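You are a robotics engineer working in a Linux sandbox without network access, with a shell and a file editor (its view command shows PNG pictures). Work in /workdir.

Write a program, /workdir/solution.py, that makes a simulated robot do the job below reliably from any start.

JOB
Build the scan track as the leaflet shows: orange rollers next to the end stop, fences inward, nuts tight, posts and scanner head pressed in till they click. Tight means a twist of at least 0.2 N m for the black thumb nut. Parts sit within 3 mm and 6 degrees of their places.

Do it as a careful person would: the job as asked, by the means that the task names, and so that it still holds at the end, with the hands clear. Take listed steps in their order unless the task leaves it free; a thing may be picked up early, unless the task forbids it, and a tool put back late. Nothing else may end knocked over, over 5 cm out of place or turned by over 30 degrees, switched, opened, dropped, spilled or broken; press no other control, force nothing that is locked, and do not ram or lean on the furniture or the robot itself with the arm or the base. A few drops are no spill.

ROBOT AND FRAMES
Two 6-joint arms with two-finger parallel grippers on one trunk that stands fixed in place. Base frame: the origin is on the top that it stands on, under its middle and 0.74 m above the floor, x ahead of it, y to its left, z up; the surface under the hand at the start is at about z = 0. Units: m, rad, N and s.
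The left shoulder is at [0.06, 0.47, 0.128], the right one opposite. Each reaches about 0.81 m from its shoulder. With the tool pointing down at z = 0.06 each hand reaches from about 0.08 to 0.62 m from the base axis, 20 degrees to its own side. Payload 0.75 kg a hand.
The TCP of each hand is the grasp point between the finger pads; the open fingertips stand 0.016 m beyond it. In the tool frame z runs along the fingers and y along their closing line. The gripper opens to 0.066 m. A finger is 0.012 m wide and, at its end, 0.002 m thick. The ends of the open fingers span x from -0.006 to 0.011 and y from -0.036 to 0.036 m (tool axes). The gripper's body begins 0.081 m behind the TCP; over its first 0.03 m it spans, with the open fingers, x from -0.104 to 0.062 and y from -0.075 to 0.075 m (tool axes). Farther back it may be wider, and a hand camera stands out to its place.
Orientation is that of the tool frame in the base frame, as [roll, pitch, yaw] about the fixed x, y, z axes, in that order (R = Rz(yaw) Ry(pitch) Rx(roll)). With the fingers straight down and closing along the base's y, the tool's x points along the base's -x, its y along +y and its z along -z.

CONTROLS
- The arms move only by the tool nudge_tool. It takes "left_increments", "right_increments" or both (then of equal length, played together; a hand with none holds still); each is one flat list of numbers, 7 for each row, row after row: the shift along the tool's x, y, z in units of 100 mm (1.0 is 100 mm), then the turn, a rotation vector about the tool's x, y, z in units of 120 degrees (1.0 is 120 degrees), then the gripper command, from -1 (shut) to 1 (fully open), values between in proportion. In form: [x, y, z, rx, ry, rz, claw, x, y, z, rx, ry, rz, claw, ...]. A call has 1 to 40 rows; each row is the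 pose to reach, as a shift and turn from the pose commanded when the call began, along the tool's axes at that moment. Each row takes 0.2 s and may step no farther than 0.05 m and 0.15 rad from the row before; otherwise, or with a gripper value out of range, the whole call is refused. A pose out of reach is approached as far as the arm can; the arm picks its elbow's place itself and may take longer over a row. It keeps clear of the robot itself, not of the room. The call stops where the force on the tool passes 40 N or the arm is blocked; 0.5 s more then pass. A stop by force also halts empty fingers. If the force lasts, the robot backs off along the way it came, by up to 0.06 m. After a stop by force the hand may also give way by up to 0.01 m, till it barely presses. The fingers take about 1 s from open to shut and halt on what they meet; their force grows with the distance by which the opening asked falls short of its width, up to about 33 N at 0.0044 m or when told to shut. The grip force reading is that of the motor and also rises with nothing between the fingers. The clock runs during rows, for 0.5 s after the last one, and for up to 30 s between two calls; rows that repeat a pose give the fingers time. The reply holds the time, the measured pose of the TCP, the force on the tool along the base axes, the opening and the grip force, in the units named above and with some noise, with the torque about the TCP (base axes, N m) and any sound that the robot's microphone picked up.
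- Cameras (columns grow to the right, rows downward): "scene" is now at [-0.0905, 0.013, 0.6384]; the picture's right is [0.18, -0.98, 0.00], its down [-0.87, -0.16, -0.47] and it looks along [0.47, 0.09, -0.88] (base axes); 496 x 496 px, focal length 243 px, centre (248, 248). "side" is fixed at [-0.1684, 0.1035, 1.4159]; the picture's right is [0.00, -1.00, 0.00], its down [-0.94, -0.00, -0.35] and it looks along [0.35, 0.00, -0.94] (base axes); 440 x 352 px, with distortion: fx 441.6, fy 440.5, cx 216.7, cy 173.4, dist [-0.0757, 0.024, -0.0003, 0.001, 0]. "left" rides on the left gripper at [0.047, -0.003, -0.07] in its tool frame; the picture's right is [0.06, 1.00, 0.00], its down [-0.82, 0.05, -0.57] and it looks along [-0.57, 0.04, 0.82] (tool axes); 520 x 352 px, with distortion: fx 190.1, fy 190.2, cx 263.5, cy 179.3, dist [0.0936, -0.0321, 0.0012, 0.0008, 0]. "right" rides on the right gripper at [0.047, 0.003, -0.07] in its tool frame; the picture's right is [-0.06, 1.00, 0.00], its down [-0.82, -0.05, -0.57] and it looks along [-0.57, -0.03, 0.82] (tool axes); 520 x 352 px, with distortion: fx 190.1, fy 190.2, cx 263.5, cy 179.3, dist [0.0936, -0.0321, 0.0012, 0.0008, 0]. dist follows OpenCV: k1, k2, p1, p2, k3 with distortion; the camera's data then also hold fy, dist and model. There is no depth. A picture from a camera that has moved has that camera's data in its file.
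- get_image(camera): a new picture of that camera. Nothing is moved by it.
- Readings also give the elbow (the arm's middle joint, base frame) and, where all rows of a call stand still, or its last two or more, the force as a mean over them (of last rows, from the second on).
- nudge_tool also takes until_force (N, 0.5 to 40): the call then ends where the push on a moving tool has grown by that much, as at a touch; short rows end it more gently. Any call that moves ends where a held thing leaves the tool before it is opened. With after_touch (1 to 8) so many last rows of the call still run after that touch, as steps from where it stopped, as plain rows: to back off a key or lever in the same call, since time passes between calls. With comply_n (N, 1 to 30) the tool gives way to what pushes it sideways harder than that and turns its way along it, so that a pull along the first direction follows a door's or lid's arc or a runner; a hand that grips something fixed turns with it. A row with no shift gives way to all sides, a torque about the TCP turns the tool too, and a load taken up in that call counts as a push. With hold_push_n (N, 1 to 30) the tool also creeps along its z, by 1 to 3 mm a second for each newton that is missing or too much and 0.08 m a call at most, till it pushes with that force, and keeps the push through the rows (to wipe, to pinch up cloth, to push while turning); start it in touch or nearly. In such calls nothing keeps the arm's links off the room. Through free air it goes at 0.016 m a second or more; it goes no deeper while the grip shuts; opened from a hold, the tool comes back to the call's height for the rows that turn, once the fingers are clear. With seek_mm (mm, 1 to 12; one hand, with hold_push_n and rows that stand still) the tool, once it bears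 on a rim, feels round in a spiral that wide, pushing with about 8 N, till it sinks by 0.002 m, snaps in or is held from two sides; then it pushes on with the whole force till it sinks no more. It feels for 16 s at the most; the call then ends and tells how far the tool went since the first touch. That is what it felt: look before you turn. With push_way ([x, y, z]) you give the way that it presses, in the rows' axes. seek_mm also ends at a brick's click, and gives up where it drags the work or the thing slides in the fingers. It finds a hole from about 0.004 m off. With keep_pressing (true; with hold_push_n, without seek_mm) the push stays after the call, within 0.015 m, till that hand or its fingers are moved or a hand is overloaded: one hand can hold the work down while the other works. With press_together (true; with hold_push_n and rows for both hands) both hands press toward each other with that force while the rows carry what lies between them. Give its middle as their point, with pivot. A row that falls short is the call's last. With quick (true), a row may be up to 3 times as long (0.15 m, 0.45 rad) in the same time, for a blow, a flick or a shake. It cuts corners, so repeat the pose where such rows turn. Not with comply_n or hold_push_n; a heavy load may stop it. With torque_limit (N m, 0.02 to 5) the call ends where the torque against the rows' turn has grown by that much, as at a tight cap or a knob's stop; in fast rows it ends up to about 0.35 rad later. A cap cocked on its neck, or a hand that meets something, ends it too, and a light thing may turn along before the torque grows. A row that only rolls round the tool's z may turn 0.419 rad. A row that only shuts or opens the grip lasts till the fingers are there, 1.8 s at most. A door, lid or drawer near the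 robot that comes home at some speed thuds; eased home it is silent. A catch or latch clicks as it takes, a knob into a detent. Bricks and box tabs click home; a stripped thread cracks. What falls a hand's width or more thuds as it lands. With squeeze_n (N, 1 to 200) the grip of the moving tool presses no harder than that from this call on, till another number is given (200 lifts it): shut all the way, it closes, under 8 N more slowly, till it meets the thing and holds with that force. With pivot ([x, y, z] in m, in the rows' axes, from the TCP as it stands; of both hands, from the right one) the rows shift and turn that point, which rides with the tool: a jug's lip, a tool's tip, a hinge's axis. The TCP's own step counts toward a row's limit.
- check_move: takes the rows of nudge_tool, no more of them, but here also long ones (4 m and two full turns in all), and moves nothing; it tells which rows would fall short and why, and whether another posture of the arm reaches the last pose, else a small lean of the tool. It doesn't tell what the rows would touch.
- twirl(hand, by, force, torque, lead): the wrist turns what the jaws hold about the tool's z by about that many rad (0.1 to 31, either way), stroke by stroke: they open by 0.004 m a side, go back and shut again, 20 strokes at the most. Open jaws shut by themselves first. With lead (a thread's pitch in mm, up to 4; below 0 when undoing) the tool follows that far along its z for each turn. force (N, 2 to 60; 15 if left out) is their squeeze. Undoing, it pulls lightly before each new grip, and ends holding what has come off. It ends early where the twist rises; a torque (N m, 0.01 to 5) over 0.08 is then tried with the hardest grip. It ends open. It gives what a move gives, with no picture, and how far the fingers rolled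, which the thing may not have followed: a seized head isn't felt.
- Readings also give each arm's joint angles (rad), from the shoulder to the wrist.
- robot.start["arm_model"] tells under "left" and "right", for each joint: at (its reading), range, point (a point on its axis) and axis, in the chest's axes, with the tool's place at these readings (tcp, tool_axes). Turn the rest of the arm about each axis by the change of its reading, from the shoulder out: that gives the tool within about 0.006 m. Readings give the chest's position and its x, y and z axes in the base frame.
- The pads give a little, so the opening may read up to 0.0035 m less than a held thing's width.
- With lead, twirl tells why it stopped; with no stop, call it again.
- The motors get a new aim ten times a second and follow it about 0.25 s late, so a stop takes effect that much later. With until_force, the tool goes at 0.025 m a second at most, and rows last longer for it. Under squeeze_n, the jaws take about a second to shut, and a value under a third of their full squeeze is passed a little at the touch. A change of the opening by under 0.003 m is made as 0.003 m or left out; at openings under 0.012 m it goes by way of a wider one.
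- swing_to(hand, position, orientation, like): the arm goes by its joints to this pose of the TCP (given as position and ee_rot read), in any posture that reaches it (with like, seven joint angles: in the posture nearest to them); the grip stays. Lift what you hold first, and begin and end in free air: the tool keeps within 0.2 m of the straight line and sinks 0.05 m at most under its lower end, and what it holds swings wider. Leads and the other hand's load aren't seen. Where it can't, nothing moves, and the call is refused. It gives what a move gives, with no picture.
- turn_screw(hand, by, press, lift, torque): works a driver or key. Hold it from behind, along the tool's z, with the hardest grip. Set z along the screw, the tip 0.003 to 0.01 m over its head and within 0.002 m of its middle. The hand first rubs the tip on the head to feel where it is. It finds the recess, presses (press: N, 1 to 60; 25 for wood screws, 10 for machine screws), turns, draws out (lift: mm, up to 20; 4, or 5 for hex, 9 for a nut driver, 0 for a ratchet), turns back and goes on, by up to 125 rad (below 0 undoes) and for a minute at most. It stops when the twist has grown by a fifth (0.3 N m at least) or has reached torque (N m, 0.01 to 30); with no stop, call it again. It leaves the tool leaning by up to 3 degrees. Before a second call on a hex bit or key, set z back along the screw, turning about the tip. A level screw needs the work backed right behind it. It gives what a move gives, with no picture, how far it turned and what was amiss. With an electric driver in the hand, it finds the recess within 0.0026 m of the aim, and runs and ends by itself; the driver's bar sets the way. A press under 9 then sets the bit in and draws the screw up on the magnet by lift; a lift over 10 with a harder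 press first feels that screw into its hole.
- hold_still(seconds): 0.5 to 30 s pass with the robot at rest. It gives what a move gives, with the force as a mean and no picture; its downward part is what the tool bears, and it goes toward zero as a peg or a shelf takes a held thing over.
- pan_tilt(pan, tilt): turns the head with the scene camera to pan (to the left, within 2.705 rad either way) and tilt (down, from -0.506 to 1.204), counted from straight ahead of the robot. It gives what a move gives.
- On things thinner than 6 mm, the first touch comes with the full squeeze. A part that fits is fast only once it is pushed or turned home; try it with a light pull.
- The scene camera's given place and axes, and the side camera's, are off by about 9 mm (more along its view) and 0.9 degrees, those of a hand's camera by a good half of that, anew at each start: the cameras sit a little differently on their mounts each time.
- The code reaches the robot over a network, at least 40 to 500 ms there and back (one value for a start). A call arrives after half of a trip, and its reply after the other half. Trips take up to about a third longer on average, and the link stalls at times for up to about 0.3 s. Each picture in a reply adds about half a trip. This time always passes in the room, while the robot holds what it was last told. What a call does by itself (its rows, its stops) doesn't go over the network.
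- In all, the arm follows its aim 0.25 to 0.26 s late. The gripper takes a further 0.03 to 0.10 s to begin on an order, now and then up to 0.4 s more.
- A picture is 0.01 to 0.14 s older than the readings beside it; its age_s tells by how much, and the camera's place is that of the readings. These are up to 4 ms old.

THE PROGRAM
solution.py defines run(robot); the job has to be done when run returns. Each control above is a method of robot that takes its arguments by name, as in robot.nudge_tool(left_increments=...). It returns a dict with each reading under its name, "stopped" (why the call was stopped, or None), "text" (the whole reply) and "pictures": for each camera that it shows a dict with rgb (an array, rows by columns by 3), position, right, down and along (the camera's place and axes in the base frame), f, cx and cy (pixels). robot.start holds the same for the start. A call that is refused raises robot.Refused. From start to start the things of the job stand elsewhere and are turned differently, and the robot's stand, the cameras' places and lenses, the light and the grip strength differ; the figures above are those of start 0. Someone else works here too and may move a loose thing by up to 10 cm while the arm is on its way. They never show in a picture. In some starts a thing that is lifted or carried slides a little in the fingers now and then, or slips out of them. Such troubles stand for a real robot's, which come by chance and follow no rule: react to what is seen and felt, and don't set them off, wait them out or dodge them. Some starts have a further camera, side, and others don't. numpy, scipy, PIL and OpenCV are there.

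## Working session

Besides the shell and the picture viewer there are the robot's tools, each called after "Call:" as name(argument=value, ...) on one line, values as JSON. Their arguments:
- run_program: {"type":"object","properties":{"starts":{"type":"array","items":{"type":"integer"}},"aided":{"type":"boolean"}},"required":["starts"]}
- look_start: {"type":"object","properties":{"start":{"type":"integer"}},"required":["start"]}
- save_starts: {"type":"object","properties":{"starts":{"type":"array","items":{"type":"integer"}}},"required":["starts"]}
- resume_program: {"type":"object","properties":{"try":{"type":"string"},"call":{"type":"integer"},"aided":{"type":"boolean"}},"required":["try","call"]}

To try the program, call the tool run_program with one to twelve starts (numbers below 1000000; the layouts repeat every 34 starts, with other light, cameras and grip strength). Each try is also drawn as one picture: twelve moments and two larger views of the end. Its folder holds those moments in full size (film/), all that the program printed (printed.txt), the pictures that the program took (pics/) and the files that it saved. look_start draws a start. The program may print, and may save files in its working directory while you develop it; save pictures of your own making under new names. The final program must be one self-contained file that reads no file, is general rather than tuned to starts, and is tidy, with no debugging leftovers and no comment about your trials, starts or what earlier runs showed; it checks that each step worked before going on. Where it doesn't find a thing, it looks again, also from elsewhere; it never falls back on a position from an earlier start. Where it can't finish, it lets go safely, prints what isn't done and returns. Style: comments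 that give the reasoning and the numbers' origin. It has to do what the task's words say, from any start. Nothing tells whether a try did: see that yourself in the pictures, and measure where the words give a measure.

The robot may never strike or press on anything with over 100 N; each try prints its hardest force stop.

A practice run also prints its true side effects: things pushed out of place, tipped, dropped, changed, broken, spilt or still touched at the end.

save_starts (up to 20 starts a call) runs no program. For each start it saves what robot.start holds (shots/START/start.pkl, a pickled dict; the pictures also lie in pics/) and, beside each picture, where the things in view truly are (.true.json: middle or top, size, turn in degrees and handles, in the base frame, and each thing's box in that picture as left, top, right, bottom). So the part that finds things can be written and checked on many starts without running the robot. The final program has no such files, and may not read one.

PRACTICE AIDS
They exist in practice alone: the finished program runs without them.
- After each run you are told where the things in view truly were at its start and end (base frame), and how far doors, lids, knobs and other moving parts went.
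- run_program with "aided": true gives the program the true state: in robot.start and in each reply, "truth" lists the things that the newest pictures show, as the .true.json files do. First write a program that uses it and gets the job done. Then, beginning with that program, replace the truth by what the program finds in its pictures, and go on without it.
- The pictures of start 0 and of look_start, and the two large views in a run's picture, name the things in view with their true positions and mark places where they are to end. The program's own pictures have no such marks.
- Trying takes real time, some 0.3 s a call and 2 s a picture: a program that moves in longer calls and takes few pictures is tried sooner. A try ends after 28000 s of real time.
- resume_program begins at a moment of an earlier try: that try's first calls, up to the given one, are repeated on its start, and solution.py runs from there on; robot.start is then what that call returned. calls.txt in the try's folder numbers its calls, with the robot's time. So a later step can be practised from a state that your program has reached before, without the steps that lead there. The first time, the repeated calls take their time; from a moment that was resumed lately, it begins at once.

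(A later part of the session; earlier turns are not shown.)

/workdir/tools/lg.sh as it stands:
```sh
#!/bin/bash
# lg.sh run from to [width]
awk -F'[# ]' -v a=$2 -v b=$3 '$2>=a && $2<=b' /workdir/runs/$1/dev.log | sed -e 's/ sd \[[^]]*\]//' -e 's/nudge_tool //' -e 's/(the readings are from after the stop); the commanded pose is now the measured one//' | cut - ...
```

```bash
cd /workdir && tools/lg.sh 023_start110 0 130 170 | head -120
```

```text
#0 DUE {'roller': 4, 'nut': 2, 'beam': 0}
#6   detect frame 1 (222.9 -61.4 4.4|yaw -93.7 tilt 0.9) 0.57 col 0.95
#6   detect leaflet 1 (480.7 -82.7 3.6|yaw 1.5 tilt 30.4) 0.48 col 0.64
#6   detect tray 1 (283.4 224.2 1.8|yaw 0.7 tilt 0.1) 0.47 col 0.55
#6   detect stand 1 (365.0 -393.6 0.7|yaw -178.3 tilt 0.2) 0.56 col 0.88
#6   detect rail 2 (446.9 -44.1 -0.6|yaw -89.2 tilt 0.0) 0.43 col 0.88 (392.3 -69.2 -0.1|yaw -92.0 tilt 0.0) 0.41 col 0.88
#6   detect end stop 1 (492.7 -416.3 -0.5|yaw -114.7 tilt 0.3) 0.47 col 0.62
#6   detect beam 1 (341.3 -555.1 -0.1|yaw 4.8 tilt 0.1) 0.65 col 0.88
#6   detect nut 4 (18.1 -319.3 0.2|yaw 56.6 tilt 0.0) 0.60 col 0.97 (207.6 -316.9 -0.1|yaw 95.4 tilt 0.0) 0.50 col 0.99 (129.2 -310.5 0.1|yaw 99.2 tilt 0.0) 0.49 col 1.00
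#8   fit frame (251.2 -45.4 9.4|yaw -95.5 tilt 3.3) moved [-17.8 27.2 4.4|3.3 -0.6 -1.8] score 0.50 [0.5  0.58 0.57] col 0.79
#8   fit frame (250.6 -46.7 9.0|yaw 84.5 tilt 2.7) moved [16.4 -26.7 4.0|-2.7 -0.2 -1.8] score 0.27 [0.27 0.41 0.37] col 0.79
#10   fit frame (249.8 -51.7 -0.4|yaw -97.4 tilt 5.3) moved [-11.4 26.2 -5.4|4.2 -3.2 -3.6] score 0.48 [0.48 0.51 0.62] col 0.45
#10   fit frame (252.6 -22.6 -4.2|yaw 82.7 tilt 5.0) moved [40.6 -27.2 -9.2|-3.5 3.6 -3.5] score 0.32 [0.32 0.44 0.49] col 0.50
#12   fit frame (228.1 -65.0 -10.2|yaw -92.8 tilt 4.6) moved [3.3 5.5 -15.2|1.1 -4.5 0.9] score 0.47 [0.47 0.56 0.57] col 0.75
#12   fit frame (229.6 -35.2 -12.7|yaw 87.2 tilt 4.7) moved [26.6 -5.0 -17.7|-1.0 4.6 0.9] score 0.31 [0.31 0.48 0.35] col 0.64
#15   fit frame (240.8 -47.3 0.4|yaw -97.8 tilt 2.1) moved [-15.2 17.0 -4.6|2.1 -0.2 -4.2] score 0.36 [0.36 0.5  0.53] col 0.31
#17   fit frame (222.8 -47.2 6.1|yaw -95.2 tilt 0.3) moved [-6.0 -10.9 1.1|0.2 -0.1 -0.2] score 0.44 [0.44 0.57 0.55] col 0.58
#19   fit frame (228.3 -48.2 4.4|yaw -94.9 tilt 0.3) moved [-1.1 -1.5 -0.6|0.1 0.2 0.0] score 0.38 [0.38 0.46 0.43] col 0.78
#21   fit frame (229.3 -49.7 4.3|yaw -94.9 tilt 0.2) moved [-0.1 -0.0 -0.7|0.2 0.1 -0.0] score 0.44 [0.45 0.44 0.56] col 0.35
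#23   fit frame (229.4 -49.4 5.1|yaw -94.8 tilt 0.2) moved [-0.5 -0.0 0.1|-0.1 0.2 0.0] score 0.48 [0.48 0.49 0.54] col 0.87
#25   fit frame (229.6 -49.7 4.6|yaw -95.0 tilt 0.1) moved [-0.3 0.0 -0.4|0.1 -0.0 -0.1] score 0.45 [0.45 0.5  0.56] col 0.49
#27   fit frame (229.3 -50.3 4.5|yaw -94.9 tilt 0.1) moved [0.2 -0.2 -0.5|-0.1 0.0 -0.0] score 0.49 [0.49 0.54 0.52] col 0.59
#29   fit frame (229.2 -50.4 5.0|yaw -94.9 tilt 0.1) moved [0.3 -0.3 0.0|-0.1 0.0 0.0] score 0.42 [0.42 0.54 0.56] col 0.75
#32   fit frame (236.3 -71.8 -10.7|yaw -94.3 tilt 6.9) moved [21.1 8.6 -15.7|2.0 -6.6 0.7] score 0.51 [0.51 0.58 0.63] col 0.63
#34   fit frame (235.9 -39.4 8.4|yaw -94.9 tilt 0.6) moved [-7.9 -0.2 3.4|0.1 0.6 -0.7] score 0.50 [0.55 0.5  0.61] col 0.90
#36   fit frame (234.0 -46.9 3.5|yaw -94.3 tilt 0.4) moved [1.6 -0.8 -1.5|0.1 -0.4 0.0] score 0.49 [0.49 0.52 0.58] col 0.85
#38   fit frame (234.1 -45.1 5.3|yaw -94.4 tilt 0.1) moved [0.5 -0.4 0.3|-0.1 -0.0 -0.0] score 0.41 [0.49 0.41 0.52] col 0.88
#40   fit frame (235.7 -44.2 4.5|yaw -94.0 tilt 0.1) moved [-0.6 1.2 -0.5|0.1 -0.1 0.3] score 0.45 [0.45 0.58 0.58] col 0.48
#42   fit frame (234.3 -44.6 5.3|yaw -94.3 tilt 0.2) moved [-0.1 -0.2 0.3|0.1 -0.2 0.1] score 0.46 [0.48 0.46 0.52] col 0.79
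#44   fit frame (233.8 -44.2 5.0|yaw -94.4 tilt 0.1) moved [-0.4 -0.7 -0.0|-0.0 -0.0 -0.0] score 0.44 [0.44 0.51 0.56] col 0.72
#46   fit frame (235.1 -45.4 5.3|yaw -94.4 tilt 0.1) moved [0.6 0.4 0.3|0.0 -0.1 -0.1] score 0.48 [0.48 0.57 0.58] col 0.94
#49   fit frame (222.9 -61.4 4.4|yaw -93.7 tilt 0.9) moved [17.5 -10.6 -0.6|-0.6 -0.7 0.6] score 0.56 [0.58 0.56 0.57] col 0.95
#51   detect leaflet 1 (494.7 -67.8 3.2|yaw -1.4 tilt 30.1) 0.45 col 0.82
#51   detect tray 1 (347.1 241.3 1.9|yaw -0.1 tilt 0.6) 0.45 col 0.43
#51   detect stand 1 (372.0 -378.0 0.6|yaw -179.5 tilt 0.1) 0.57 col 0.84
#51   detect rail 2 (462.3 -28.0 -0.5|yaw -90.3 tilt 0.0) 0.43 col 0.90 (405.7 -60.3 -0.7|yaw -92.9 tilt 0.1) 0.42 col 0.87
#51   detect end stop 1 (499.7 -402.5 -0.4|yaw 64.2 tilt 0.2) 0.47 col 0.63
#51   detect beam 1 (345.3 -536.1 0.3|yaw 3.3 tilt 0.2) 0.64 col 0.88
#51   detect nut 4 (26.5 -298.1 0.2|yaw 20.2 tilt 0.0) 0.59 col 0.97 (137.6 -291.5 -0.1|yaw 65.0 tilt 0.0) 0.49 col 1.00 (215.2 -298.3 0.0|yaw 125.4 tilt 0.0) 0.47 col 1.
#53   fit scanner head (371.8 -378.5 18.0|yaw -179.5 tilt 1.2) moved [0.2 0.4 -2.6|-0.2 -1.1 0.0] score 0.68 [0.68 0.77 0.55] col 0.83
#55   fit scanner head (371.8 -376.5 18.4|yaw -179.5 tilt 0.9) moved [-0.1 -2.0 0.3|-0.2 0.3 0.0] score 0.63 [0.67 0.63 0.56] col 0.91
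#55 CHECKPOINT steel roller real 320 s
#55 PLAN steel roller left cost 0.1 final True (254.9 253.4 31.2|yaw 89.9 tilt 179.4) (220.3 -76.3 44.0|yaw 175.7 tilt 175.0)
#58   fit steel roller (252.7 247.2 22.9|yaw 89.8 tilt 0.6) moved [5.8 2.3 -2.2|0.0 -0.0 -0.1] score 0.55 [0.58 0.55 0.23] col 0.26
#58   fit steel roller (252.8 246.9 25.4|yaw 90.0 tilt 5.9) moved [5.5 2.2 0.3|6.3 1.1 0.0] score 0.53 [0.56 0.53 0.45] col 0.25
#58 PLAN steel roller left cost 0.2 final True (252.9 259.0 31.3|yaw 90.0 tilt 178.8) (220.3 -76.3 44.0|yaw 175.7 tilt 175.0)
#60   fit steel roller (252.8 247.2 24.1|yaw 90.0 tilt 5.9) moved [0.3 -0.2 -1.3|-0.0 0.0 0.0] score 0.50 [0.69 0.5  0.26] col 0.21
#60   fit steel roller (252.8 247.2 25.0|yaw 89.9 tilt 1.4) moved [0.3 -0.0 -0.4|-4.7 -0.1 -0.0] score 0.59 [0.71 0.59 0.37] col 0.23
#62   fit steel roller (252.9 247.1 26.4|yaw 90.0 tilt 1.7) moved [-0.2 -0.1 1.4|-0.0 0.5 0.1] score 0.50 [0.5  0.6  0.14] col 0.23
#62   fit steel roller (252.8 247.0 26.6|yaw 90.1 tilt 4.0) moved [-0.2 -0.0 1.5|2.4 1.0 0.1] score 0.55 [0.66 0.55 0.16] col 0.23
#63   pick 24 [-0.35 -0.93  0.27] [ 0.6 -0.1  2.4]
#68   pick 10 [ 8.72 -0.07  2.72] [15.51 -3.37  6.17]
#68 TROUBLE the fingers do not get around the steel roller
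#72 PLAN steel roller left cost 0.1 final True (390.8 258.8 32.4|yaw 89.9 tilt 179.4) (220.3 -76.3 44.0|yaw 175.7 tilt 175.0)
#74   fit steel roller (390.6 247.4 24.0|yaw 89.9 tilt 0.6) moved [0.6 0.3 -2.3|0.0 0.0 0.0] score 0.53 [0.53 0.54 0.21] col 0.17
#74   fit steel roller (390.5 247.4 25.9|yaw 89.9 tilt 5.8) moved [0.6 0.4 -0.4|-5.3 -0.1 0.0] score 0.57 [0.57 0.6  0.39] col 0.16
#77   fit steel roller (390.6 247.4 25.1|yaw 90.0 tilt 5.8) moved [0.0 -0.0 -0.8|0.0 0.1 0.0] score 0.61 [0.67 0.61 0.31] col 0.19
#77   fit steel roller (390.6 247.4 25.1|yaw 90.0 tilt 7.0) moved [-0.0 -0.0 -0.8|-1.2 0.2 0.1] score 0.60 [0.69 0.6  0.32] col 0.20
#78   pick 24 [-0.41 -1.06  0.17] [ 1.8 -1.   5.8]
#83   pick 10 [7.34 1.21 5.81] [ 8.23 -1.12  8.29]
#83 TROUBLE the fingers do not get around the steel roller
#87 PLAN steel roller left cost 0.1 final True (482.6 259.2 33.2|yaw 89.9 tilt 179.4) (220.3 -76.3 44.0|yaw 175.7 tilt 175.0)
#89   fit steel roller (466.8 243.4 29.6|yaw 92.5 tilt 0.5) moved [-3.9 15.8 2.6|0.0 0.2 2.6] score 0.17 [0.31 0.17 0.34] col 0.50
#89   fit steel roller (463.3 242.5 26.8|yaw 92.3 tilt 2.6) moved [-4.8 19.3 -0.1|-0.0 2.8 2.4] score 0.23 [0.53 0.23 0.35] col 0.90
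#89 TROUBLE the steel roller is not where it was
#91   fit steel roller (469.5 243.0 24.0|yaw 88.5 tilt 0.5) moved [-4.2 13.1 -3.0|0.1 0.5 -1.4] score 0.37 [0.37 0.37 0.35] col 0.95
#93   fit steel roller (452.4 242.8 22.2|yaw 89.0 tilt 1.8) moved [-0.7 17.1 -1.6|-0.0 1.5 0.5] score 0.52 [0.52 0.67 0.57] col 0.99
#93 PLAN steel roller left cost 0.2 final True (298.6 259.6 31.6|yaw 89.9 tilt 179.4) (220.3 -76.3 44.0|yaw 175.7 tilt 175.0)
#95   fit steel roller (299.1 247.2 29.1|yaw 90.1 tilt 0.5) moved [-0.4 -0.5 3.6|0.0 0.4 0.2] score 0.51 [0.51 0.53 0.14] col 0.49
#95   fit steel roller (299.2 247.2 31.3|yaw 90.0 tilt 0.9) moved [-0.4 -0.6 5.8|-0.0 1.0 0.1] score 0.53 [0.58 0.53 0.23] col 0.49
#98   fit steel roller (299.3 247.3 30.7|yaw 90.0 tilt 1.3) moved [0.1 -0.2 -0.6|0.0 0.5 -0.0] score 0.54 [0.62 0.54 0.26] col 0.53
#98   fit steel roller (299.3 247.3 30.6|yaw 90.0 tilt 1.6) moved [0.1 -0.2 -0.7|0.0 0.8 0.0] score 0.53 [0.69 0.53 0.26] col 0.53
#99   pick 24 [-0.36  0.2  -0.23] [-0.8 -0.5  1.8]
#104   pick 10 [6.04 0.15 3.59] [ 8.93 -1.19  9.2 ]
#104 TROUBLE the fingers do not get around the steel roller
#108 PLAN steel roller left cost 0.4 final True (299.8 236.0 36.9|yaw -89.6 tilt 172.3) (243.8 -78.1 44.0|yaw -3.9 tilt 172.9)
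#110   fit steel roller (293.4 239.5 29.1|yaw 90.6 tilt 1.5) moved [-7.8 5.9 -1.7|-0.0 0.2 0.6] score 0.36 [0.36 0.44 0.26] col 0.13
#110   fit steel roller (293.4 239.4 32.8|yaw 90.2 tilt 7.7) moved [-7.9 5.9 2.0|-1.8 6.1 0.4] score 0.44 [0.64 0.44 0.4 ] col 0.07
#110 PLAN steel roller left cost 0.5 final True (293.7 228.3 40.3|yaw -89.8 tilt 172.2) (244.3 -77.6 43.9|yaw -4.3 tilt 170.0)
#112   fit steel roller (293.1 238.2 32.8|yaw 90.0 tilt 7.4) moved [-1.2 0.3 -0.2|0.0 -0.2 -0.2] score 0.49 [0.76 0.49 0.33] col 0.16
#112   fit steel roller (293.2 238.3 32.5|yaw 90.0 tilt 7.8) moved [-1.1 0.3 -0.5|-2.2 -0.9 -0.3] score 0.48 [0.65 0.48 0.37] col 0.16
#115   fit steel roller (293.3 238.2 31.8|yaw 90.5 tilt 7.3) moved [0.1 -0.1 -1.0|-0.1 -0.2 0.5] score 0.37 [0.7  0.37 0.35] col 0.11
#115   fit steel roller (293.3 238.2 31.7|yaw 90.5 tilt 7.1) moved [0.1 -0.2 -1.1|0.0 -0.4 0.5] score 0.36 [0.68 0.36 0.35] col 0.12
#116   pick 24 [-0.75  0.62 -0.39] [ 0.7 -0.5  1.9]
#121   pick 10 [-0.75 -0.68  5.84] [-4.1  3.9 17.2]
#122 STOPPED stopped in row 3 (left hand): the force on the tool passed its limit at 45 N 
#125   pick 0 [ 9.39 -3.71 14.59] [ 1.4  5.2 17.3]
#125 TROUBLE the fingers do not get around the steel roller
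#125 GIVEN UP steel roller
#125 CHECKPOINT steel roller real 461 s
#129 PLAN steel roller left cost 1.1 final True (385.7 226.0 31.0|yaw -90.0 tilt 175.8) (223.9 -28.9 44.0|yaw 175.7 tilt 180.0)
```

```bash
cd /workdir && cat src/30_kit.py
```

```text
# ----------------------------------------------------------------------------------- the kit
# All sizes were measured on the parts, by fitting these shapes to calibrated pictures.

SLOTS = -159 + 48 * np.arange(7)        # the rollers' pockets along the frame; +x is the end stop's end
STOP_SLOT, MIDDLE = 169, -15            # the rails and the posts' ears are centred on MIDDLE
WALL_TOP, WALL_LINE, EAR_TOP, EAR_LINE, AXLES = 40, 76, 27, 106, 33
STUDS = lattice((MIDDLE - 120, MIDDLE + 120), (-WALL_LINE, WALL_LINE))
TRAY_PLACES, TRAY_AXLES, STAND_PLACES = 46 * np.arange(-3, 4), 24, (-62, 0, 62)
RAIL_BASE, POST_SHOULDER, BEAM_SOCKET, HEAD_TOP, STAND_TOP = 6, 115, 16, 32, 20
FINGERTIP, NUT_GRASP = 16, 20           # beyond the TCP; and the TCP over a nut's foot, which keeps the tips clear
HALF_TURNS = turn(Z, [0, np.pi])
ALL_ROUND = turn(Z, np.arange(24) * 15 * DEG)
ROLLER_SEATS = shift(SLOTS, 0, AXLES) @ turn(Z, np.pi / 2)


class Kind:
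    """What all things of one kind share."""

    has_ends = False            # whether a half turn makes a difference
    rests = [np.eye(4)]         # how it can lie on the table; the first is the way that it is best set down
    alike = np.eye(4)[None]     # turns that leave it the same
    most_turned = np.pi         # how far it may be turned from the base's axes
    easy_tilt = 20 * DEG        # a tilt of the tool that does little harm at its seat
    off_middle = 0.0            # how far toward the camera's side it is best held, so that one end shows
    skews = []                  # turns (degrees about its axes) that the closing fingers may give it
    shelves = None, []          # a kind of carrier, and places on it to set the part down at
    table_cost = 0.0            # what it costs to set it down on the table
    probes = np.zeros((1, 3))   # points that tell whether it sits in its seat
    pressed, proud = None, 0.0  # how it is pressed home, if it is, and how high it may stand till then
    slides = ()                 # shifts along its length, which its long edges do not tell
    least_found = 0.12          # scores below which it counts as not found, or not measured
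    least_fit = 0.25
    least_colour = 0.4          # asked of a new find; less of steel, which mirrors, and of the duller colours

    def __init__(self, name, **traits):
        self.name, self.shape, self.patches = name, Shape(), []
        vars(self).update(traits)

    def paint(self, colour, weight, *axes):
        """Points that show a colour, or with a negative weight, points around it that do not."""
        self.patches.append((colour, weight, lattice(*axes) if len(axes) == 3 else axes[0]))

    def overlap(self, pose, others):
        """Whether the origins of other poses lie within this one's outline, seen from above."""
        corners = np.array([middle + side * (half + radius + 5) for middle, half, radius in self.shape.blocks for side in (1, -1)])
        offset = (others[..., :3, 3] - pose[:3, 3]) * [1, 1, 0] @ pose[:3, :3]
        return ((offset > corners.min(0)) & (offset < corners.max(0))).all(-1)


def circle(radius, height, count=12):
    angles = np.arange(count) * 2 * np.pi / count
    return np.c_[radius * np.cos(angles), radius * np.sin(angles), np.full(count, height)]


def grasps(places, tilts, depth=0.0, yaw=0.0):
    """Tool poses in a part's frame: over each place, tilted about the closing line, held off by depth."""
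    return np.array([shift(*place) @ turn(Z, yaw) @ turn(Y, tilt * DEG) @ DOWN @ shift(z=-depth)
                     for place in places for tilt in tilts])


def pressing(name, height, edges, width, spare):
    """A push with the fingers' ends from this height. Tilted either way, they bear with one of these edges (tool x)."""
    tilts = np.arange(-30, 31, 5)
    kind = Kind(name, alike=ALL_ROUND, width=width, spare=spare)
    kind.grasps = shift(z=height) @ turn(Y, tilts * DEG) @ DOWN @ shift(-np.interp(tilts, (-10, 10), edges), 0, -FINGERTIP)
    return kind


def make_frame():
    kind = Kind("frame", has_ends=True, rests=[shift(z=5)], least_found=0.2, least_fit=0.3)      # on 5 mm feet
    shape, low, top = kind.shape, 1.5, WALL_TOP
    for x in (-185, 185):
        shape.line((x, -88, low), (x, 88, low))
    shape.block((-185, -88, 0), (185, 88, 2))
    for side in (1, -1):
        inner, line, outer = 64 * side, WALL_LINE * side, 88 * side
        shape.solid(lattice((-185, 185), (line, outer), (0, top)))
        shape.block((-185, inner, 0), (185, outer, top))
        shape.line((-185, outer, low), (-185, outer, top), (185, outer, top), (185, outer, low), (-185, outer, low))
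        for x in (-185, 185):
            shape.line((x, outer, top), (x, inner, top), (x, inner, low))
        last, last_lip = -185, -185
        for x, half, bottom in [(x, 4.4, 29) for x in SLOTS] + [(STOP_SLOT, 3.5, 3)]:
            lip = half + 2      # each pocket's mouth has a 2 mm chamfer
            tooth = ((last, 0), (last, top - 2), (last_lip, top), (x - lip, top), (x - half, top - 2), (x - half, 0))
            shape.solid([(u, y, z) for y in (inner, line) for u, z in tooth])
            shape.solid(lattice((x - half, x + half), (inner, line), (0, bottom)))
            shape.line((last_lip, inner, top), (x - lip, inner, top), (x - lip, line, top), (x + lip, line, top), (x + lip, inner, top))
            shape.line((x - half, line, top - 2), (x - half, inner, top - 2), (x - half, inner, bottom),
                       (x + half, inner, bottom), (x + half, inner, top - 2), (x + half, line, top - 2))
            last, last_lip = x + half, x + lip
        shape.solid(lattice((last_lip, 185), (inner, line), (0, top)))
        shape.line((last_lip, inner, top), (185, inner, top))
        shape.box((MIDDLE - 16, outer, low), (MIDDLE + 16, 122 * side, EAR_TOP))
        shape.ring((MIDDLE, EAR_LINE * side, EAR_TOP), 5)
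    for x, y in STUDS:
        shape.rod((x, y, top), 3, 14)
    kind.paint("blue", 1, spread(-175, 175, 35), (-80, -40, 0, 40, 80), [2])
    kind.paint("blue", -0.5, (-205, 205), spread(-60, 60, 30), [0])
    return kind


def make_roller(colour):
    """Its axis is x."""
    kind = Kind(colour + " roller", rests=[shift(z=14)], width=28, spare=9, first_touch=11)
    kind.shape.rod((-60, 0, 0), 14, 120, X)
    kind.shape.rod((-74.5, 0, 0), 3.8, 149, X)
    kind.paint(colour, 1, spread(-54, 54, 12), (-7, 0, 7), [0])
    if colour == "steel":
        kind.paint("orange", -1, spread(-54, 54, 12), [0], [0])
        kind.least_colour = 0.15
    kind.alike = (HALF_TURNS[:, None] @ turn(X, np.arange(-40, 41, 5) * DEG)).reshape(-1, 4, 4)
    kind.grasps = grasps(lattice((-25, -12, 0, 15, 28), [0], [0]), range(-30, 31, 5), depth=6)
    kind.off_middle, kind.probes = 15, lattice((-70, 70), [0], [0])
    kind.shelves, kind.table_cost = ("frame", ROLLER_SEATS), 15.0       # on the table it might roll away
    return kind


def make_stop():
    kind = Kind("end stop", alike=HALF_TURNS, width=20, spare=14, first_touch=38, slides=lattice([0], range(-60, 61, 5), [0]))
    kind.shape.box((-10, -62, 0), (10, 62, 66), radius=1.8)
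    for side in (1, -1):
        kind.shape.box((-3, 62 * side, 2.5), (3, 74.5 * side, 37.5))
    kind.paint("red", 1, (-7, 7), spread(-56, 56, 16), spread(6, 62, 14))
    kind.grasps = grasps(lattice([0], (-35, -15, 0, 15, 35), [56]), range(-40, 41, 5), yaw=np.pi / 2)
    kind.off_middle, kind.probes = 15, lattice([0], (-68, 68), [38])
    kind.skews = [(0, roll, yaw) for roll in (-10, 0, 10) for yaw in range(-45, 46, 15)]
    return kind


def make_rail():
    """Its length is x; the fence stands on the +y edge and is what the fingers hold."""
    kind = Kind("rail", has_ends=True, width=6, spare=16, first_touch=15, least_fit=0.2, slides=lattice(range(-100, 101, 5), [0], [0]))
    shape = kind.shape
    shape.box((-165, -12, 0), (165, 12, RAIL_BASE))
    for x in (-120, 120):
        shape.ring((x, 0, RAIL_BASE), 4.7)
    fence = ((-85, RAIL_BASE), (-70, 30), (70, 30), (85, RAIL_BASE))
    for y in (6, 12):
        shape.line(*[(x, y, z) for x, z in fence])
    for x, z in fence:
        shape.line((x, 6, z), (x, 12, z))
    shape.solid([(x, y, z) for x, z in fence for y in (6, 12)])
    shape.block((-80, 6, 0), (80, 12, 30))
    kind.paint("yellow", 0.6, spread(-158, 158, 20), (-7, 7), [3])
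    kind.paint("yellow", 0.4, spread(-65, 65, 13), [9], (15, 26))
    one_way = grasps(lattice((-55, -35, -15, 15, 35, 55), [9], [26]), range(-35, 36, 5))
    kind.grasps = np.r_[one_way, one_way @ turn(Z, np.pi)]
    kind.off_middle, kind.probes = 35, lattice((-120, 120), [0], [0])
    kind.skews = [(roll, 0, 0) for roll in range(-20, 21, 5)]
    on_rollers = shift(MIDDLE - 8, [-20, 0, 20], AXLES + 14)[:, None] @ HALF_TURNS
    kind.shelves = "frame", on_rollers.reshape(-1, 4, 4)
    return kind


def make_nut():
    kind = Kind("nut", alike=ALL_ROUND, easy_tilt=1.1 * DEG, width=25.5, spare=12, first_touch=8.5)
    kind.shape.rod((0, 0, 2.5), 13, 9.5)    # twelve-sided; its hub lies hidden below
    kind.shape.block((-6, -6, 0), (6, 6, 3))
    kind.shape.ring((0, 0, 12), 4.3)
    kind.paint("black", 1, np.r_[circle(8, 11), circle(8, 5)])
    kind.paint("black", -1, circle(26, 6))
    kind.grasps = grasps([(0, 0, NUT_GRASP)], (-30, -20, -10, -4, 0, 4, 10, 20, 30))
    return kind


def make_post():
    """Its origin is where it bears on the stand or the ear; a peg lies below, the beam's pin on top."""
    kind = Kind("post", alike=ALL_ROUND, table_cost=10.0, width=16, spare=18, first_touch=16, slides=lattice([0], [0], range(-40, 41, 5)))
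    kind.shape.rod((0, 0, 0), 8, POST_SHOULDER)
    kind.shape.rod((0, 0, POST_SHOULDER), 5, 14.5, rims=())
    kind.shape.ring((0, 0, POST_SHOULDER + 16), 3.5)        # the pin's end is chamfered
    kind.shape.rod((0, 0, -14), 4.8, 14, rims=(0,))
    kind.paint("steel", 1, [0], [0], spread(5, 110, 8))
    kind.least_colour = 0
    # One that lies on the table is taken with the very tips.
    kind.grasps = np.r_[grasps([(0, 0, 85)], range(-60, 61, 5)), grasps([(0, 0, 75)], (-90, -60, -50, -40, 40, 50, 60, 90), depth=13)]
    kind.probes, kind.rests = lattice([0], [0], (0, 60)), [shift(z=8) @ turn(Y, np.pi / 2), shift(z=15.3)]
    kind.shelves, kind.proud = ("stand", shift(0, STAND_PLACES[::2], STAND_TOP)), 2.5
    # The smooth post slides through the fingers at about 20 N. Shut on the pin, they bear on its shoulder.
    kind.pressed = pressing("post", POST_SHOULDER + 5, (3, 0), width=9.6, spare=16)
    return kind


def make_beam():
    kind = Kind("beam", alike=HALF_TURNS, width=32, spare=14, first_touch=16, least_colour=0.15,
                slides=lattice(range(-80, 81, 5), [0], [0]))
    kind.shape.box((-122, -16, 0), (122, 16, 12))
    kind.shape.rod((0, 0, 12), 15.5, BEAM_SOCKET - 12)
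    kind.shape.ring((0, 0, BEAM_SOCKET), 10.2)
    for x in (-EAR_LINE, EAR_LINE):
        kind.shape.ring((x, 0, 12), 6)
    kind.paint("black", 1, np.r_[spread(-116, -24, 13), spread(24, 116, 13)], (-10, 10), [6])
    kind.paint("black", -1, spread(-130, 130, 26), (-30, 30), [5])
    kind.grasps = grasps(lattice(range(-60, 61, 20), [0], [18]), range(-40, 41, 5))
    kind.probes = lattice((-EAR_LINE, EAR_LINE), [0], [0])
    return kind


def make_head():
    """Its origin is where it bears on the stand or the socket; its spigot lies below."""
    kind = Kind("scanner head", alike=ALL_ROUND, table_cost=3.0, width=42, spare=14, first_touch=16, least_found=0.2)
    kind.shape.rod((0, 0, 0), 21, HEAD_TOP - 4.5)
    kind.shape.block((-17, -17, 0), (17, 17, HEAD_TOP), 10)         # its top is rounded
    kind.shape.ring((0, 0, HEAD_TOP), 9)
    kind.shape.rod((0, 0, -14.5), 9.5, 14.5)
    kind.paint("cream", 0.6, np.r_[circle(14, 10), circle(14, 27)])
    kind.paint("cream", -0.3, np.r_[circle(40, 16, 8), [(0, 0, 60)]])
    kind.paint("green", 0.4, circle(3, HEAD_TOP, 6))
    kind.paint("black", 0.3, circle(5, -8, 6))
    kind.paint("red", 0.3, circle(3, -15, 6))
    kind.grasps = grasps([(0, 0, 18)], np.r_[-180:-60:10, -60:60:5, 60:180:10], depth=6)
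    kind.rests = [shift(z=21) @ turn(Y, np.pi / 2), shift(z=15), shift(z=HEAD_TOP) @ turn(Y, np.pi)]
    kind.shelves, kind.proud = ("stand", [shift(z=STAND_TOP)]), 4.5
    kind.pressed = pressing("scanner head", HEAD_TOP + 2, (8, -1), width=0, spare=26)      # open, to either side of its lamp
    return kind


def make_tray(filled):
    """The rollers' tray; its length is x. It is looked for with its rollers in it."""
    kind = Kind("tray", least_colour=0.15)
    for side in (1, -1):
        kind.shape.box((-152, 64 * side, 0), (152, 74 * side, 27))
    kind.shape.box((-152, -64, 0), (152, 64, 4))
    for x in TRAY_PLACES if filled else ():
        kind.shape.rod((x, -60, TRAY_AXLES), 14, 120, Y)
    kind.paint("wood", 0.7, spread(-146, 146, 15), (-70, 70), [22])
    kind.paint("wood", 0.3, (-148, 148), (-70, 70), (8, 22))
    kind.paint("wood", -0.4, (-166, 166), (-70, 70), [14])
    kind.paint("table", -0.6, spread(-140, 140, 23), (-50, 0, 50), [15])
    return kind


def make_stand(filled):
    """The stand of the posts and the scanner head; its length is y. It is looked for with them in it."""
    kind = Kind("stand", least_colour=0.15)
    kind.shape.box((-22, -80, 0), (22, 80, STAND_TOP))
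    for y in STAND_PLACES[::2]:
        kind.shape.ring((0, y, STAND_TOP), 5.8)
    kind.paint("wood", 0.7, (-17, 17), (-74, -48, -36, 36, 48, 74), [12])
    kind.paint("wood", -0.7, (-55, 55), spread(-80, 80, 40), [10])
    if filled:
        kind.shape.rod((0, 0, STAND_TOP), 21, HEAD_TOP - 4.5)
        kind.shape.ring((0, 0, STAND_TOP + HEAD_TOP), 9)
        for y in STAND_PLACES[::2]:
            kind.shape.rod((0, y, STAND_TOP), 8, POST_SHOULDER, rims=())
        kind.paint("green", 0.3, circle(3, STAND_TOP + 30, 6))
    return kind


def make_leaflet():
    """An A3 sheet that leans back by 30 degrees; z runs up the sheet and +x into its prop."""
    kind = Kind("leaflet", rests=[turn(Y, 30.5 * DEG)], most_turned=0.7, least_found=0.1)
    kind.shape.line((0, -210, 0), (0, -210, 297), (0, 210, 297), (0, 210, 0), (0, -210, 0))
    for z in (95, 181, 266):
        kind.shape.line((0, -202, z), (0, 202, z))
    for y in (-101, 0, 101):
        kind.shape.line((0, y, 95), (0, y, 266))
    kind.shape.block((0, -210, 0), (100, 210, 297))
    # The frame as drawn in the first step, bare paper around it, and the red end in three later views.
    kind.paint("blue", 0.5, np.array([(0, y, 216 + 0.25 * (y - 150) + z) for y in range(120, 181, 15) for z in (-8, 8)]))
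    kind.paint("blue", -0.5, [0], (120, 150, 180), (176, 280))
    kind.paint("red", 0.5, np.array([(0, -185, 218), (0, -187, 226), (0, -16, 34), (0, -8, 26), (0, -170, 35), (0, -170, 55)]))
    return kind


FRAME, STEEL, ORANGE, STOP = make_frame(), make_roller("steel"), make_roller("orange"), make_stop()
RAIL, NUT, POST, BEAM, HEAD = make_rail(), make_nut(), make_post(), make_beam(), make_head()
TRAY, FULL_TRAY, STAND, FULL_STAND = make_tray(False), make_tray(True), make_stand(False), make_stand(True)
LEAFLET = make_leaflet()

# The leaflet's steps in its order: each kind, what carries it, and its seats there. A rail's fence faces inward.
STEPS = ((STEEL, FRAME, ROLLER_SEATS[:5]), (ORANGE, FRAME, ROLLER_SEATS[5:]), (STOP, FRAME, [shift(STOP_SLOT, 0, 2)]),
         (RAIL, FRAME, shift(MIDDLE, [-WALL_LINE, WALL_LINE], WALL_TOP) @ HALF_TURNS),
         (NUT, FRAME, shift(*STUDS.T, WALL_TOP + RAIL_BASE)), (POST, FRAME, shift(MIDDLE, [-EAR_LINE, EAR_LINE], EAR_TOP)),
         (BEAM, FRAME, [shift(MIDDLE, 0, EAR_TOP + POST_SHOULDER) @ turn(Z, np.pi / 2)]),
         (HEAD, BEAM, [shift(z=BEAM_SOCKET + 2.5)]))

# A finger's cross-sections, from pictures at several openings: z, x from and to, and thickness.
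FINGER = np.array([(FINGERTIP, -2, 9.5, 2), (-12, -9, 15, 12), (-40, -17, 21.5, 23), (-48, -20, 28, 25),
                   (-61, -23, 26, 25), (-68, -23, 22, 25)])


def finger_solids(gap):
    return [np.array([(x, side * (gap / 2 + y), z) for z, low, high, thickness in pair
                      for x in (low, high) for y in (max(0, -0.07 * z), thickness)])
            for side in (1, -1) for pair in zip(FINGER[:-1], FINGER[1:])]
```

```bash
cd /workdir && ls runs/023_start110/dbg | head -60 | tr '\n' ' '; cat tools/dbg.py; cat src/50_survey.py
```

```text
0008_frame_0.jpg 0008_frame_1.jpg 0010_frame_0.jpg 0010_frame_1.jpg 0012_frame_0.jpg 0012_frame_1.jpg 0015_frame_0.jpg 0017_frame_0.jpg 0019_frame_0.jpg 0021_frame_0.jpg 0023_frame_0.jpg 0025_frame_0.jpg 0027_frame_0.jpg 0029_frame_0.jpg 0032_frame_0.jpg 0034_frame_0.jpg 0036_frame_0.jpg 0038_frame_0.jpg 0040_frame_0.jpg 0042_frame_0.jpg 0044_frame_0.jpg 0046_frame_0.jpg 0049_frame_0.jpg 0053_head_0.jpg 0055_head_0.jpg 0058_roller_0.jpg 0058_roller_1.jpg 0060_roller_0.jpg 0060_roller_1.jpg 0062_roller_0.jpg 0062_roller_1.jpg 0074_roller_0.jpg 0074_roller_1.jpg 0077_roller_0.jpg 0077_roller_1.jpg 0089_roller_0.jpg 0089_roller_1.jpg 0091_roller_0.jpg 0093_roller_0.jpg 0095_roller_0.jpg 0095_roller_1.jpg 0098_roller_0.jpg 0098_roller_1.jpg 0110_roller_0.jpg 0110_roller_1.jpg 0112_roller_0.jpg 0112_roller_1.jpg 0115_roller_0.jpg 0115_roller_1.jpg 0132_roller_0.jpg 0132_roller_1.jpg 0134_roller_0.jpg 0134_roller_1.jpg 0147_roller_0.jpg 0147_roller_1.jpg 0150_roller_0.jpg 0150_roller_1.jpg 0162_roller_0.jpg 0162_roller_1.jpg 0164_roller_0.jpg import cv2,glob,sys,numpy as np
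# dbg.py run cols scale name...
run,cols,sc=sys.argv[1],int(sys.argv[2]),float(sys.argv[3])
ims=[]
for n in sys.argv[4:]:
    box=None
    if ':' in n: n,*box=n.split(':'); box=[2*int(b) for b in box]
    r=run
    if '/' in n: r,n=n.split('/')
    f=sorted(glob.glob(f'/workdir/runs/{r}/dbg/*{n}*'))[0]; im=cv2.imread(f)
    if box: im=im[box[1]:box[3],box[0]:box[2]]
    ims.append(cv2.resize(im,None,fx=sc,fy=sc,interpolation=cv2.INTER_AREA if sc<1 else cv2.INTER_CUBIC))
h=max(i.shape[0] for i in ims);w=max(i.shape[1] for i in ims)
ims=[np.pad(i,((0,h-i.shape[0]),(0,w-i.shape[1]),(0,0))) for i in ims]
while len(ims)%cols: ims.append(np.zeros_like(ims[0]))
cv2.imwrite('/workdir/view/a.png',np.vstack([np.hstack(ims[i:i+cols]) for i in range(0,len(ims),cols)]))


# -------------------------------------------------------------------- survey and calibration

HEAD_VIEWS = ((0.1, 1.0), (0.55, 1.0), (-0.4, 1.0), (0.1, 1.2))     # pan and tilt; the first shows the whole bench


def overviews(bench):
    """Pictures of the whole bench with the arms parked: from the head, turned several ways, and from the side."""
    for arm in bench.arms:
        bench.park(arm)
    for pan, tilt in HEAD_VIEWS:
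        bench.robot.pan_tilt(pan=pan, tilt=tilt)
        yield bench.picture("scene")
    if "side" in bench.robot.start["pictures"]:
        yield bench.picture("side")


def stock(bench, holder, picture):
    """Add what a holder starts with: rollers, of which the two most orange are such, or the posts and the head."""
    if holder.kind is TRAY:
        poses = holder.pose @ shift(TRAY_PLACES, 0, TRAY_AXLES) @ turn(Z, np.pi / 2)
        ranks = np.argsort(np.argsort(-colour_score(picture, ORANGE, poses)))
        bench.parts += [Part(ORANGE if rank < 2 else STEEL, pose, holder) for rank, pose in zip(ranks, poses)]
    if holder.kind is STAND:
        bench.parts += [Part(POST if y else HEAD, holder.pose @ shift(0, y, STAND_TOP), holder) for y in STAND_PLACES]
        bench.lose(bench.of_kind(HEAD)[0])      # it may lie beside the stand, which only a close look tells


def covered(parts, points):
    return np.any([part.kind.overlap(part.pose, shift(*points.T)) for part in parts] + [np.zeros(len(points))], axis=0)


def on_table(bench, picture, part, count):
    """Fits of things like a lost part on the bare table."""
    kind = part.kind if part.origin else {TRAY: FULL_TRAY, STAND: FULL_STAND}.get(part.kind, part.kind)
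    flat = bench.of_kind(FRAME, TRAY, STAND, LEAFLET, BEAM, part.kind)
    return detect(picture, kind, kind.rests, count, lambda points: within_reach(points) & ~covered(flat, points),
                  bench.others(), UNCALIBRATED if kind is FRAME else BY_COLOUR)


def survey(bench, frame=None):
    """Find everything anew, but for a frame that is given. What the overviews do not show stays on the list of lost things."""
    kinds = [FRAME] * (not frame) + [LEAFLET, TRAY, STAND] + [RAIL] * 2 + [STOP, BEAM] + [NUT] * 4
    bench.parts, bench.lost = [frame] if frame else [], [Part(kind, shift(350)) for kind in kinds]
    for picture in overviews(bench):
        for kind in dict.fromkeys(kinds):       # large things first, so that small ones are not looked for on them
            lost = [part for part in bench.lost if part.kind is kind]
            for part, fit in zip(lost, on_table(bench, picture, lost[0], len(lost)) if lost else ()):
                bench.find(part, fit.pose)
                stock(bench, part, picture)
        if not any(part.kind in kinds for part in bench.lost):
            break
    bench.lost = [part for part in bench.lost if part.kind is not LEAFLET]      # it is only something to keep clear of
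    if not bench.of_kind(FRAME):
        raise Trouble("the track frame was not found")


class Calibration:
    """Both arms' errors and the frame's place (x, y, yaw), fitted to the hand cameras' views of the frame."""

    def __init__(self, bench):
        self.bench, self.frame = bench, bench.of_kind(FRAME)[0]
        self.surveyed = self.frame.pose
        self.scale = np.r_[ARM_DOUBT, ARM_DOUBT, 18, 18, 2 * DEG]
        self.state, self.covariance = np.zeros(len(self.scale)), np.eye(len(self.scale))
        self.views = {arm: [] for arm in bench.arms}

    def unpack(self, state):
        values = state * self.scale
        errors = dict(zip(self.bench.arms, np.split(values[:-3], 2)))
        return errors, self.surveyed @ shift(*values[-3:-1]) @ turn(Z, values[-1])

    def frame_in_camera(self, arm, joints, state):
        errors, frame = self.unpack(state)
        return invert(arm.camera(joints, errors[arm])) @ frame

    def slopes(self, arm, joints):
        """How the frame's pose in the camera depends on the state."""
        here = self.frame_in_camera(arm, joints, self.state)
        return np.stack([step_between(here, self.frame_in_camera(arm, joints, self.state + nudge)) / 0.01
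                         for nudge in 0.01 * np.eye(len(self.state))], -1)

    def misses(self, state):
        misses = [state]
        for arm, views in self.views.items():
            if views:
                joints, seen, weights = map(np.array, zip(*views))
                steps = (weights @ step_between(seen, self.frame_in_camera(arm, joints, state))[..., None])[..., 0]
                # A view that fits none of the others loses its say.
                misses.append((steps / (1 + (steps ** 2).sum(1, keepdims=True) / 40) ** 0.25).ravel())
        return np.concatenate(misses)

    def view(self, arm, joints):
        self.bench.travel(arm, joints)
        picture = self.bench.picture(arm.hand)
        slopes = self.slopes(arm, arm.joints)
        floor = doubt(self.frame.pose, 0.35, 0.35, 0.1, 0.1)       # what the error model leaves unexplained
        fit = measure(picture, FRAME, self.frame.pose, 1.5 * slopes @ self.covariance @ slopes.T + 9 * floor,
                      self.bench.others(self.frame))
        if fit.score < FRAME.least_fit:
            return
        noise = np.linalg.inv(fit.information + 1e-6 * np.eye(6)) + floor
        self.views[arm].append((arm.joints, invert(picture.pose) @ fit.pose, np.linalg.cholesky(np.linalg.inv(noise)).T))
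        result = least_squares(self.misses, self.state, method="lm", xtol=1e-3)
        self.state, self.covariance = result.x, np.linalg.inv(result.jac.T @ result.jac)
        errors, frame = self.unpack(self.state)
        self.frame.update(frame)
        for each, error in errors.items():
            each.error = error

    def run(self, wanted=8):
        for arm in self.bench.arms:
            targets = apply(self.frame.pose, np.random.default_rng(1).uniform(-1, 1, (1500, 3)) * [110, 50, 0])
            joints = self.bench.viewpoints(arm, targets, 230, 400)
            for tried in range(len(joints)):
                if len(self.views[arm]) == wanted or tried > len(self.views[arm]) + 3:
                    break
                # Take the view that tells most, for the least travel.
                slopes = self.slopes(arm, joints) / np.repeat([0.5, 0.15 * DEG], 3)[:, None]
                gain = np.linalg.slogdet(np.eye(6) + slopes @ self.covariance @ np.swapaxes(slopes, 1, 2))[1]
                best = np.argmax(gain - 0.3 * np.abs(joints - arm.joints).max(1))
                self.view(arm, joints[best])
                joints = np.delete(joints, best, 0)
            if len(self.views[arm]) < wanted - 2:
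                raise Trouble(f"the {arm.hand} arm could not be calibrated")


def orient_frame(bench, frame):
    """Little more than the end stop's slot tells the frame's ends apart, so three close views vote on them."""
    level = shift(*frame.pose[:2, 3]) @ turn(Z, np.arctan2(*frame.pose[1::-1, 0])) @ FRAME.rests[0]
    poses, votes, picture = level @ HALF_TURNS, np.array([0.01, 0]), None
    for _ in range(3):
        picture = close_view(bench, level[:3, 3], picture)
        if picture:
            votes += [measure(picture, FRAME, pose, 2 * doubt(pose, *UNCALIBRATED)).support.mean() for pose in poses]
    frame.update(poses[votes.argmax()])


def calibrate(bench):
    """Calibrate the arms on the frame, and the head's camera on the frame as the arms found it; then survey again."""
    survey(bench)
    frame = bench.of_kind(FRAME)[0]
    orient_frame(bench, frame)
    Calibration(bench).run()
    picture = next(overviews(bench))
    fit = measure(picture, FRAME, frame.pose, doubt(frame.pose, *UNCALIBRATED))
    if fit.score < FRAME.least_fit:
        raise Trouble("the frame is not where the hands saw it")
    bench.scene_error = bench.scene_error @ invert(picture.pose) @ frame.pose @ invert(fit.pose) @ picture.pose
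    survey(bench, frame)


def close_view(bench, place, unlike=None):
    """A picture of a place from the nearer hand: a steep one, which hides least, or one from 30 degrees off another."""
    for arm in sorted(bench.arms, key=lambda arm: norm(arm.foot[:3, 3] - place)):
        joints = bench.viewpoints(arm, np.tile(place, (800, 1)), 230, 330)
        if len(joints):
            ways = arm.camera(joints)[:, :3, Z]
            costs = ways[:, Z] + bench.random.uniform(0, 0.2, len(ways))
            if unlike:
                costs += 4 * np.maximum(ways @ (place - unlike.pose[:3, 3]) / norm(place - unlike.pose[:3, 3]) - np.cos(30 * DEG), 0)
            arm.opening = OPEN
            bench.travel(arm, joints[costs.argmin()])
            return bench.picture(arm.hand)
    return None


def sightings(bench, picture, part):
    """Where a picture suggests that a lost part is: fits, each with its carrier and its deviations."""
    kind, place = part.kind, part.origin
    if place:       # it may only have been hard to see, or have dropped back to where it was taken from
        fit = measure(picture, kind, place.pose, doubt(place.pose, *ASKEW), bench.others(), kind.slides)
        if fit.clear(kind):
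            yield fit, place.carrier, ASKEW
    for fit in on_table(bench, picture, part, 2):
        yield fit, None, AT_REST
    if part.handled:        # it may have fallen on the frame, the tray or the stand, where its like must not pass for it
        picture = copy.copy(picture)
        picture.hidden = picture.hidden.copy()
        for other in bench.of_kind(kind):
            picture.hide(other.pose, kind.shape.boxes(), 1)
        below, rests = bench.of_kind(FRAME, TRAY, STAND, BEAM), [raised(kind.rests[0], level) for level in (20, 50)]
        for fit in detect(picture, kind, rests, 2, lambda points: covered(below, points) & (norm(points - part.pose[:3, 3]) < 250),
                          bench.others(), FALLEN):
            yield fit, None, FALLEN


def search_for(bench, part):
    """Look all over the bench for a lost part, first where it was last known to be. A find has to show from two sides."""
    kind, hint, refuted = part.kind, part.pose[:3, 3] * [1, 1, 0], list(part.out_of_reach)
    everywhere = sorted(lattice((150, 450), (-450, -150, 150, 450), [0]), key=lambda place: norm(place - hint))
    pictures = itertools.chain((close_view(bench, hint) for _ in range(3)), overviews(bench),
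                               (close_view(bench, place) for place in everywhere))
    for picture in filter(None, pictures):
        for first, carrier, deviations in sightings(bench, picture, part):
            if sum(apart(first.pose, pose) < 15 for pose in refuted) > 1:
                continue
            # What the first picture told holds, but for the error of its camera's place.
            before = np.linalg.inv(first.information + np.linalg.inv(doubt(first.pose, *deviations))) + doubt(first.pose, *AT_REST)
            second = close_view(bench, apply(first.pose, kind.patches[0][2]).mean(0), picture)
            fit = second and measure(second, kind, first.pose, before, bench.others(), kind.slides)
            if fit and fit.clear(kind) and not any(apart(fit.pose, other.pose) < 15 for other in bench.of_kind(kind)):
                # A holder that was only pushed aside keeps its ends, and so the order of what it holds.
                turned = kind is STAND and fit.pose[:3, X] @ part.pose[:3, X] < 0
                bench.find(part, fit.pose @ HALF_TURNS[int(turned)], carrier, JUST_SEEN if deviations is AT_REST else ASKEW)
                return None if part.origin else stock(bench, part, second)
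            refuted.append(first.pose)
    raise Trouble(f"the {kind.name} was not found")


def search(bench):
    while bench.lost:
        search_for(bench, bench.lost[0])
```

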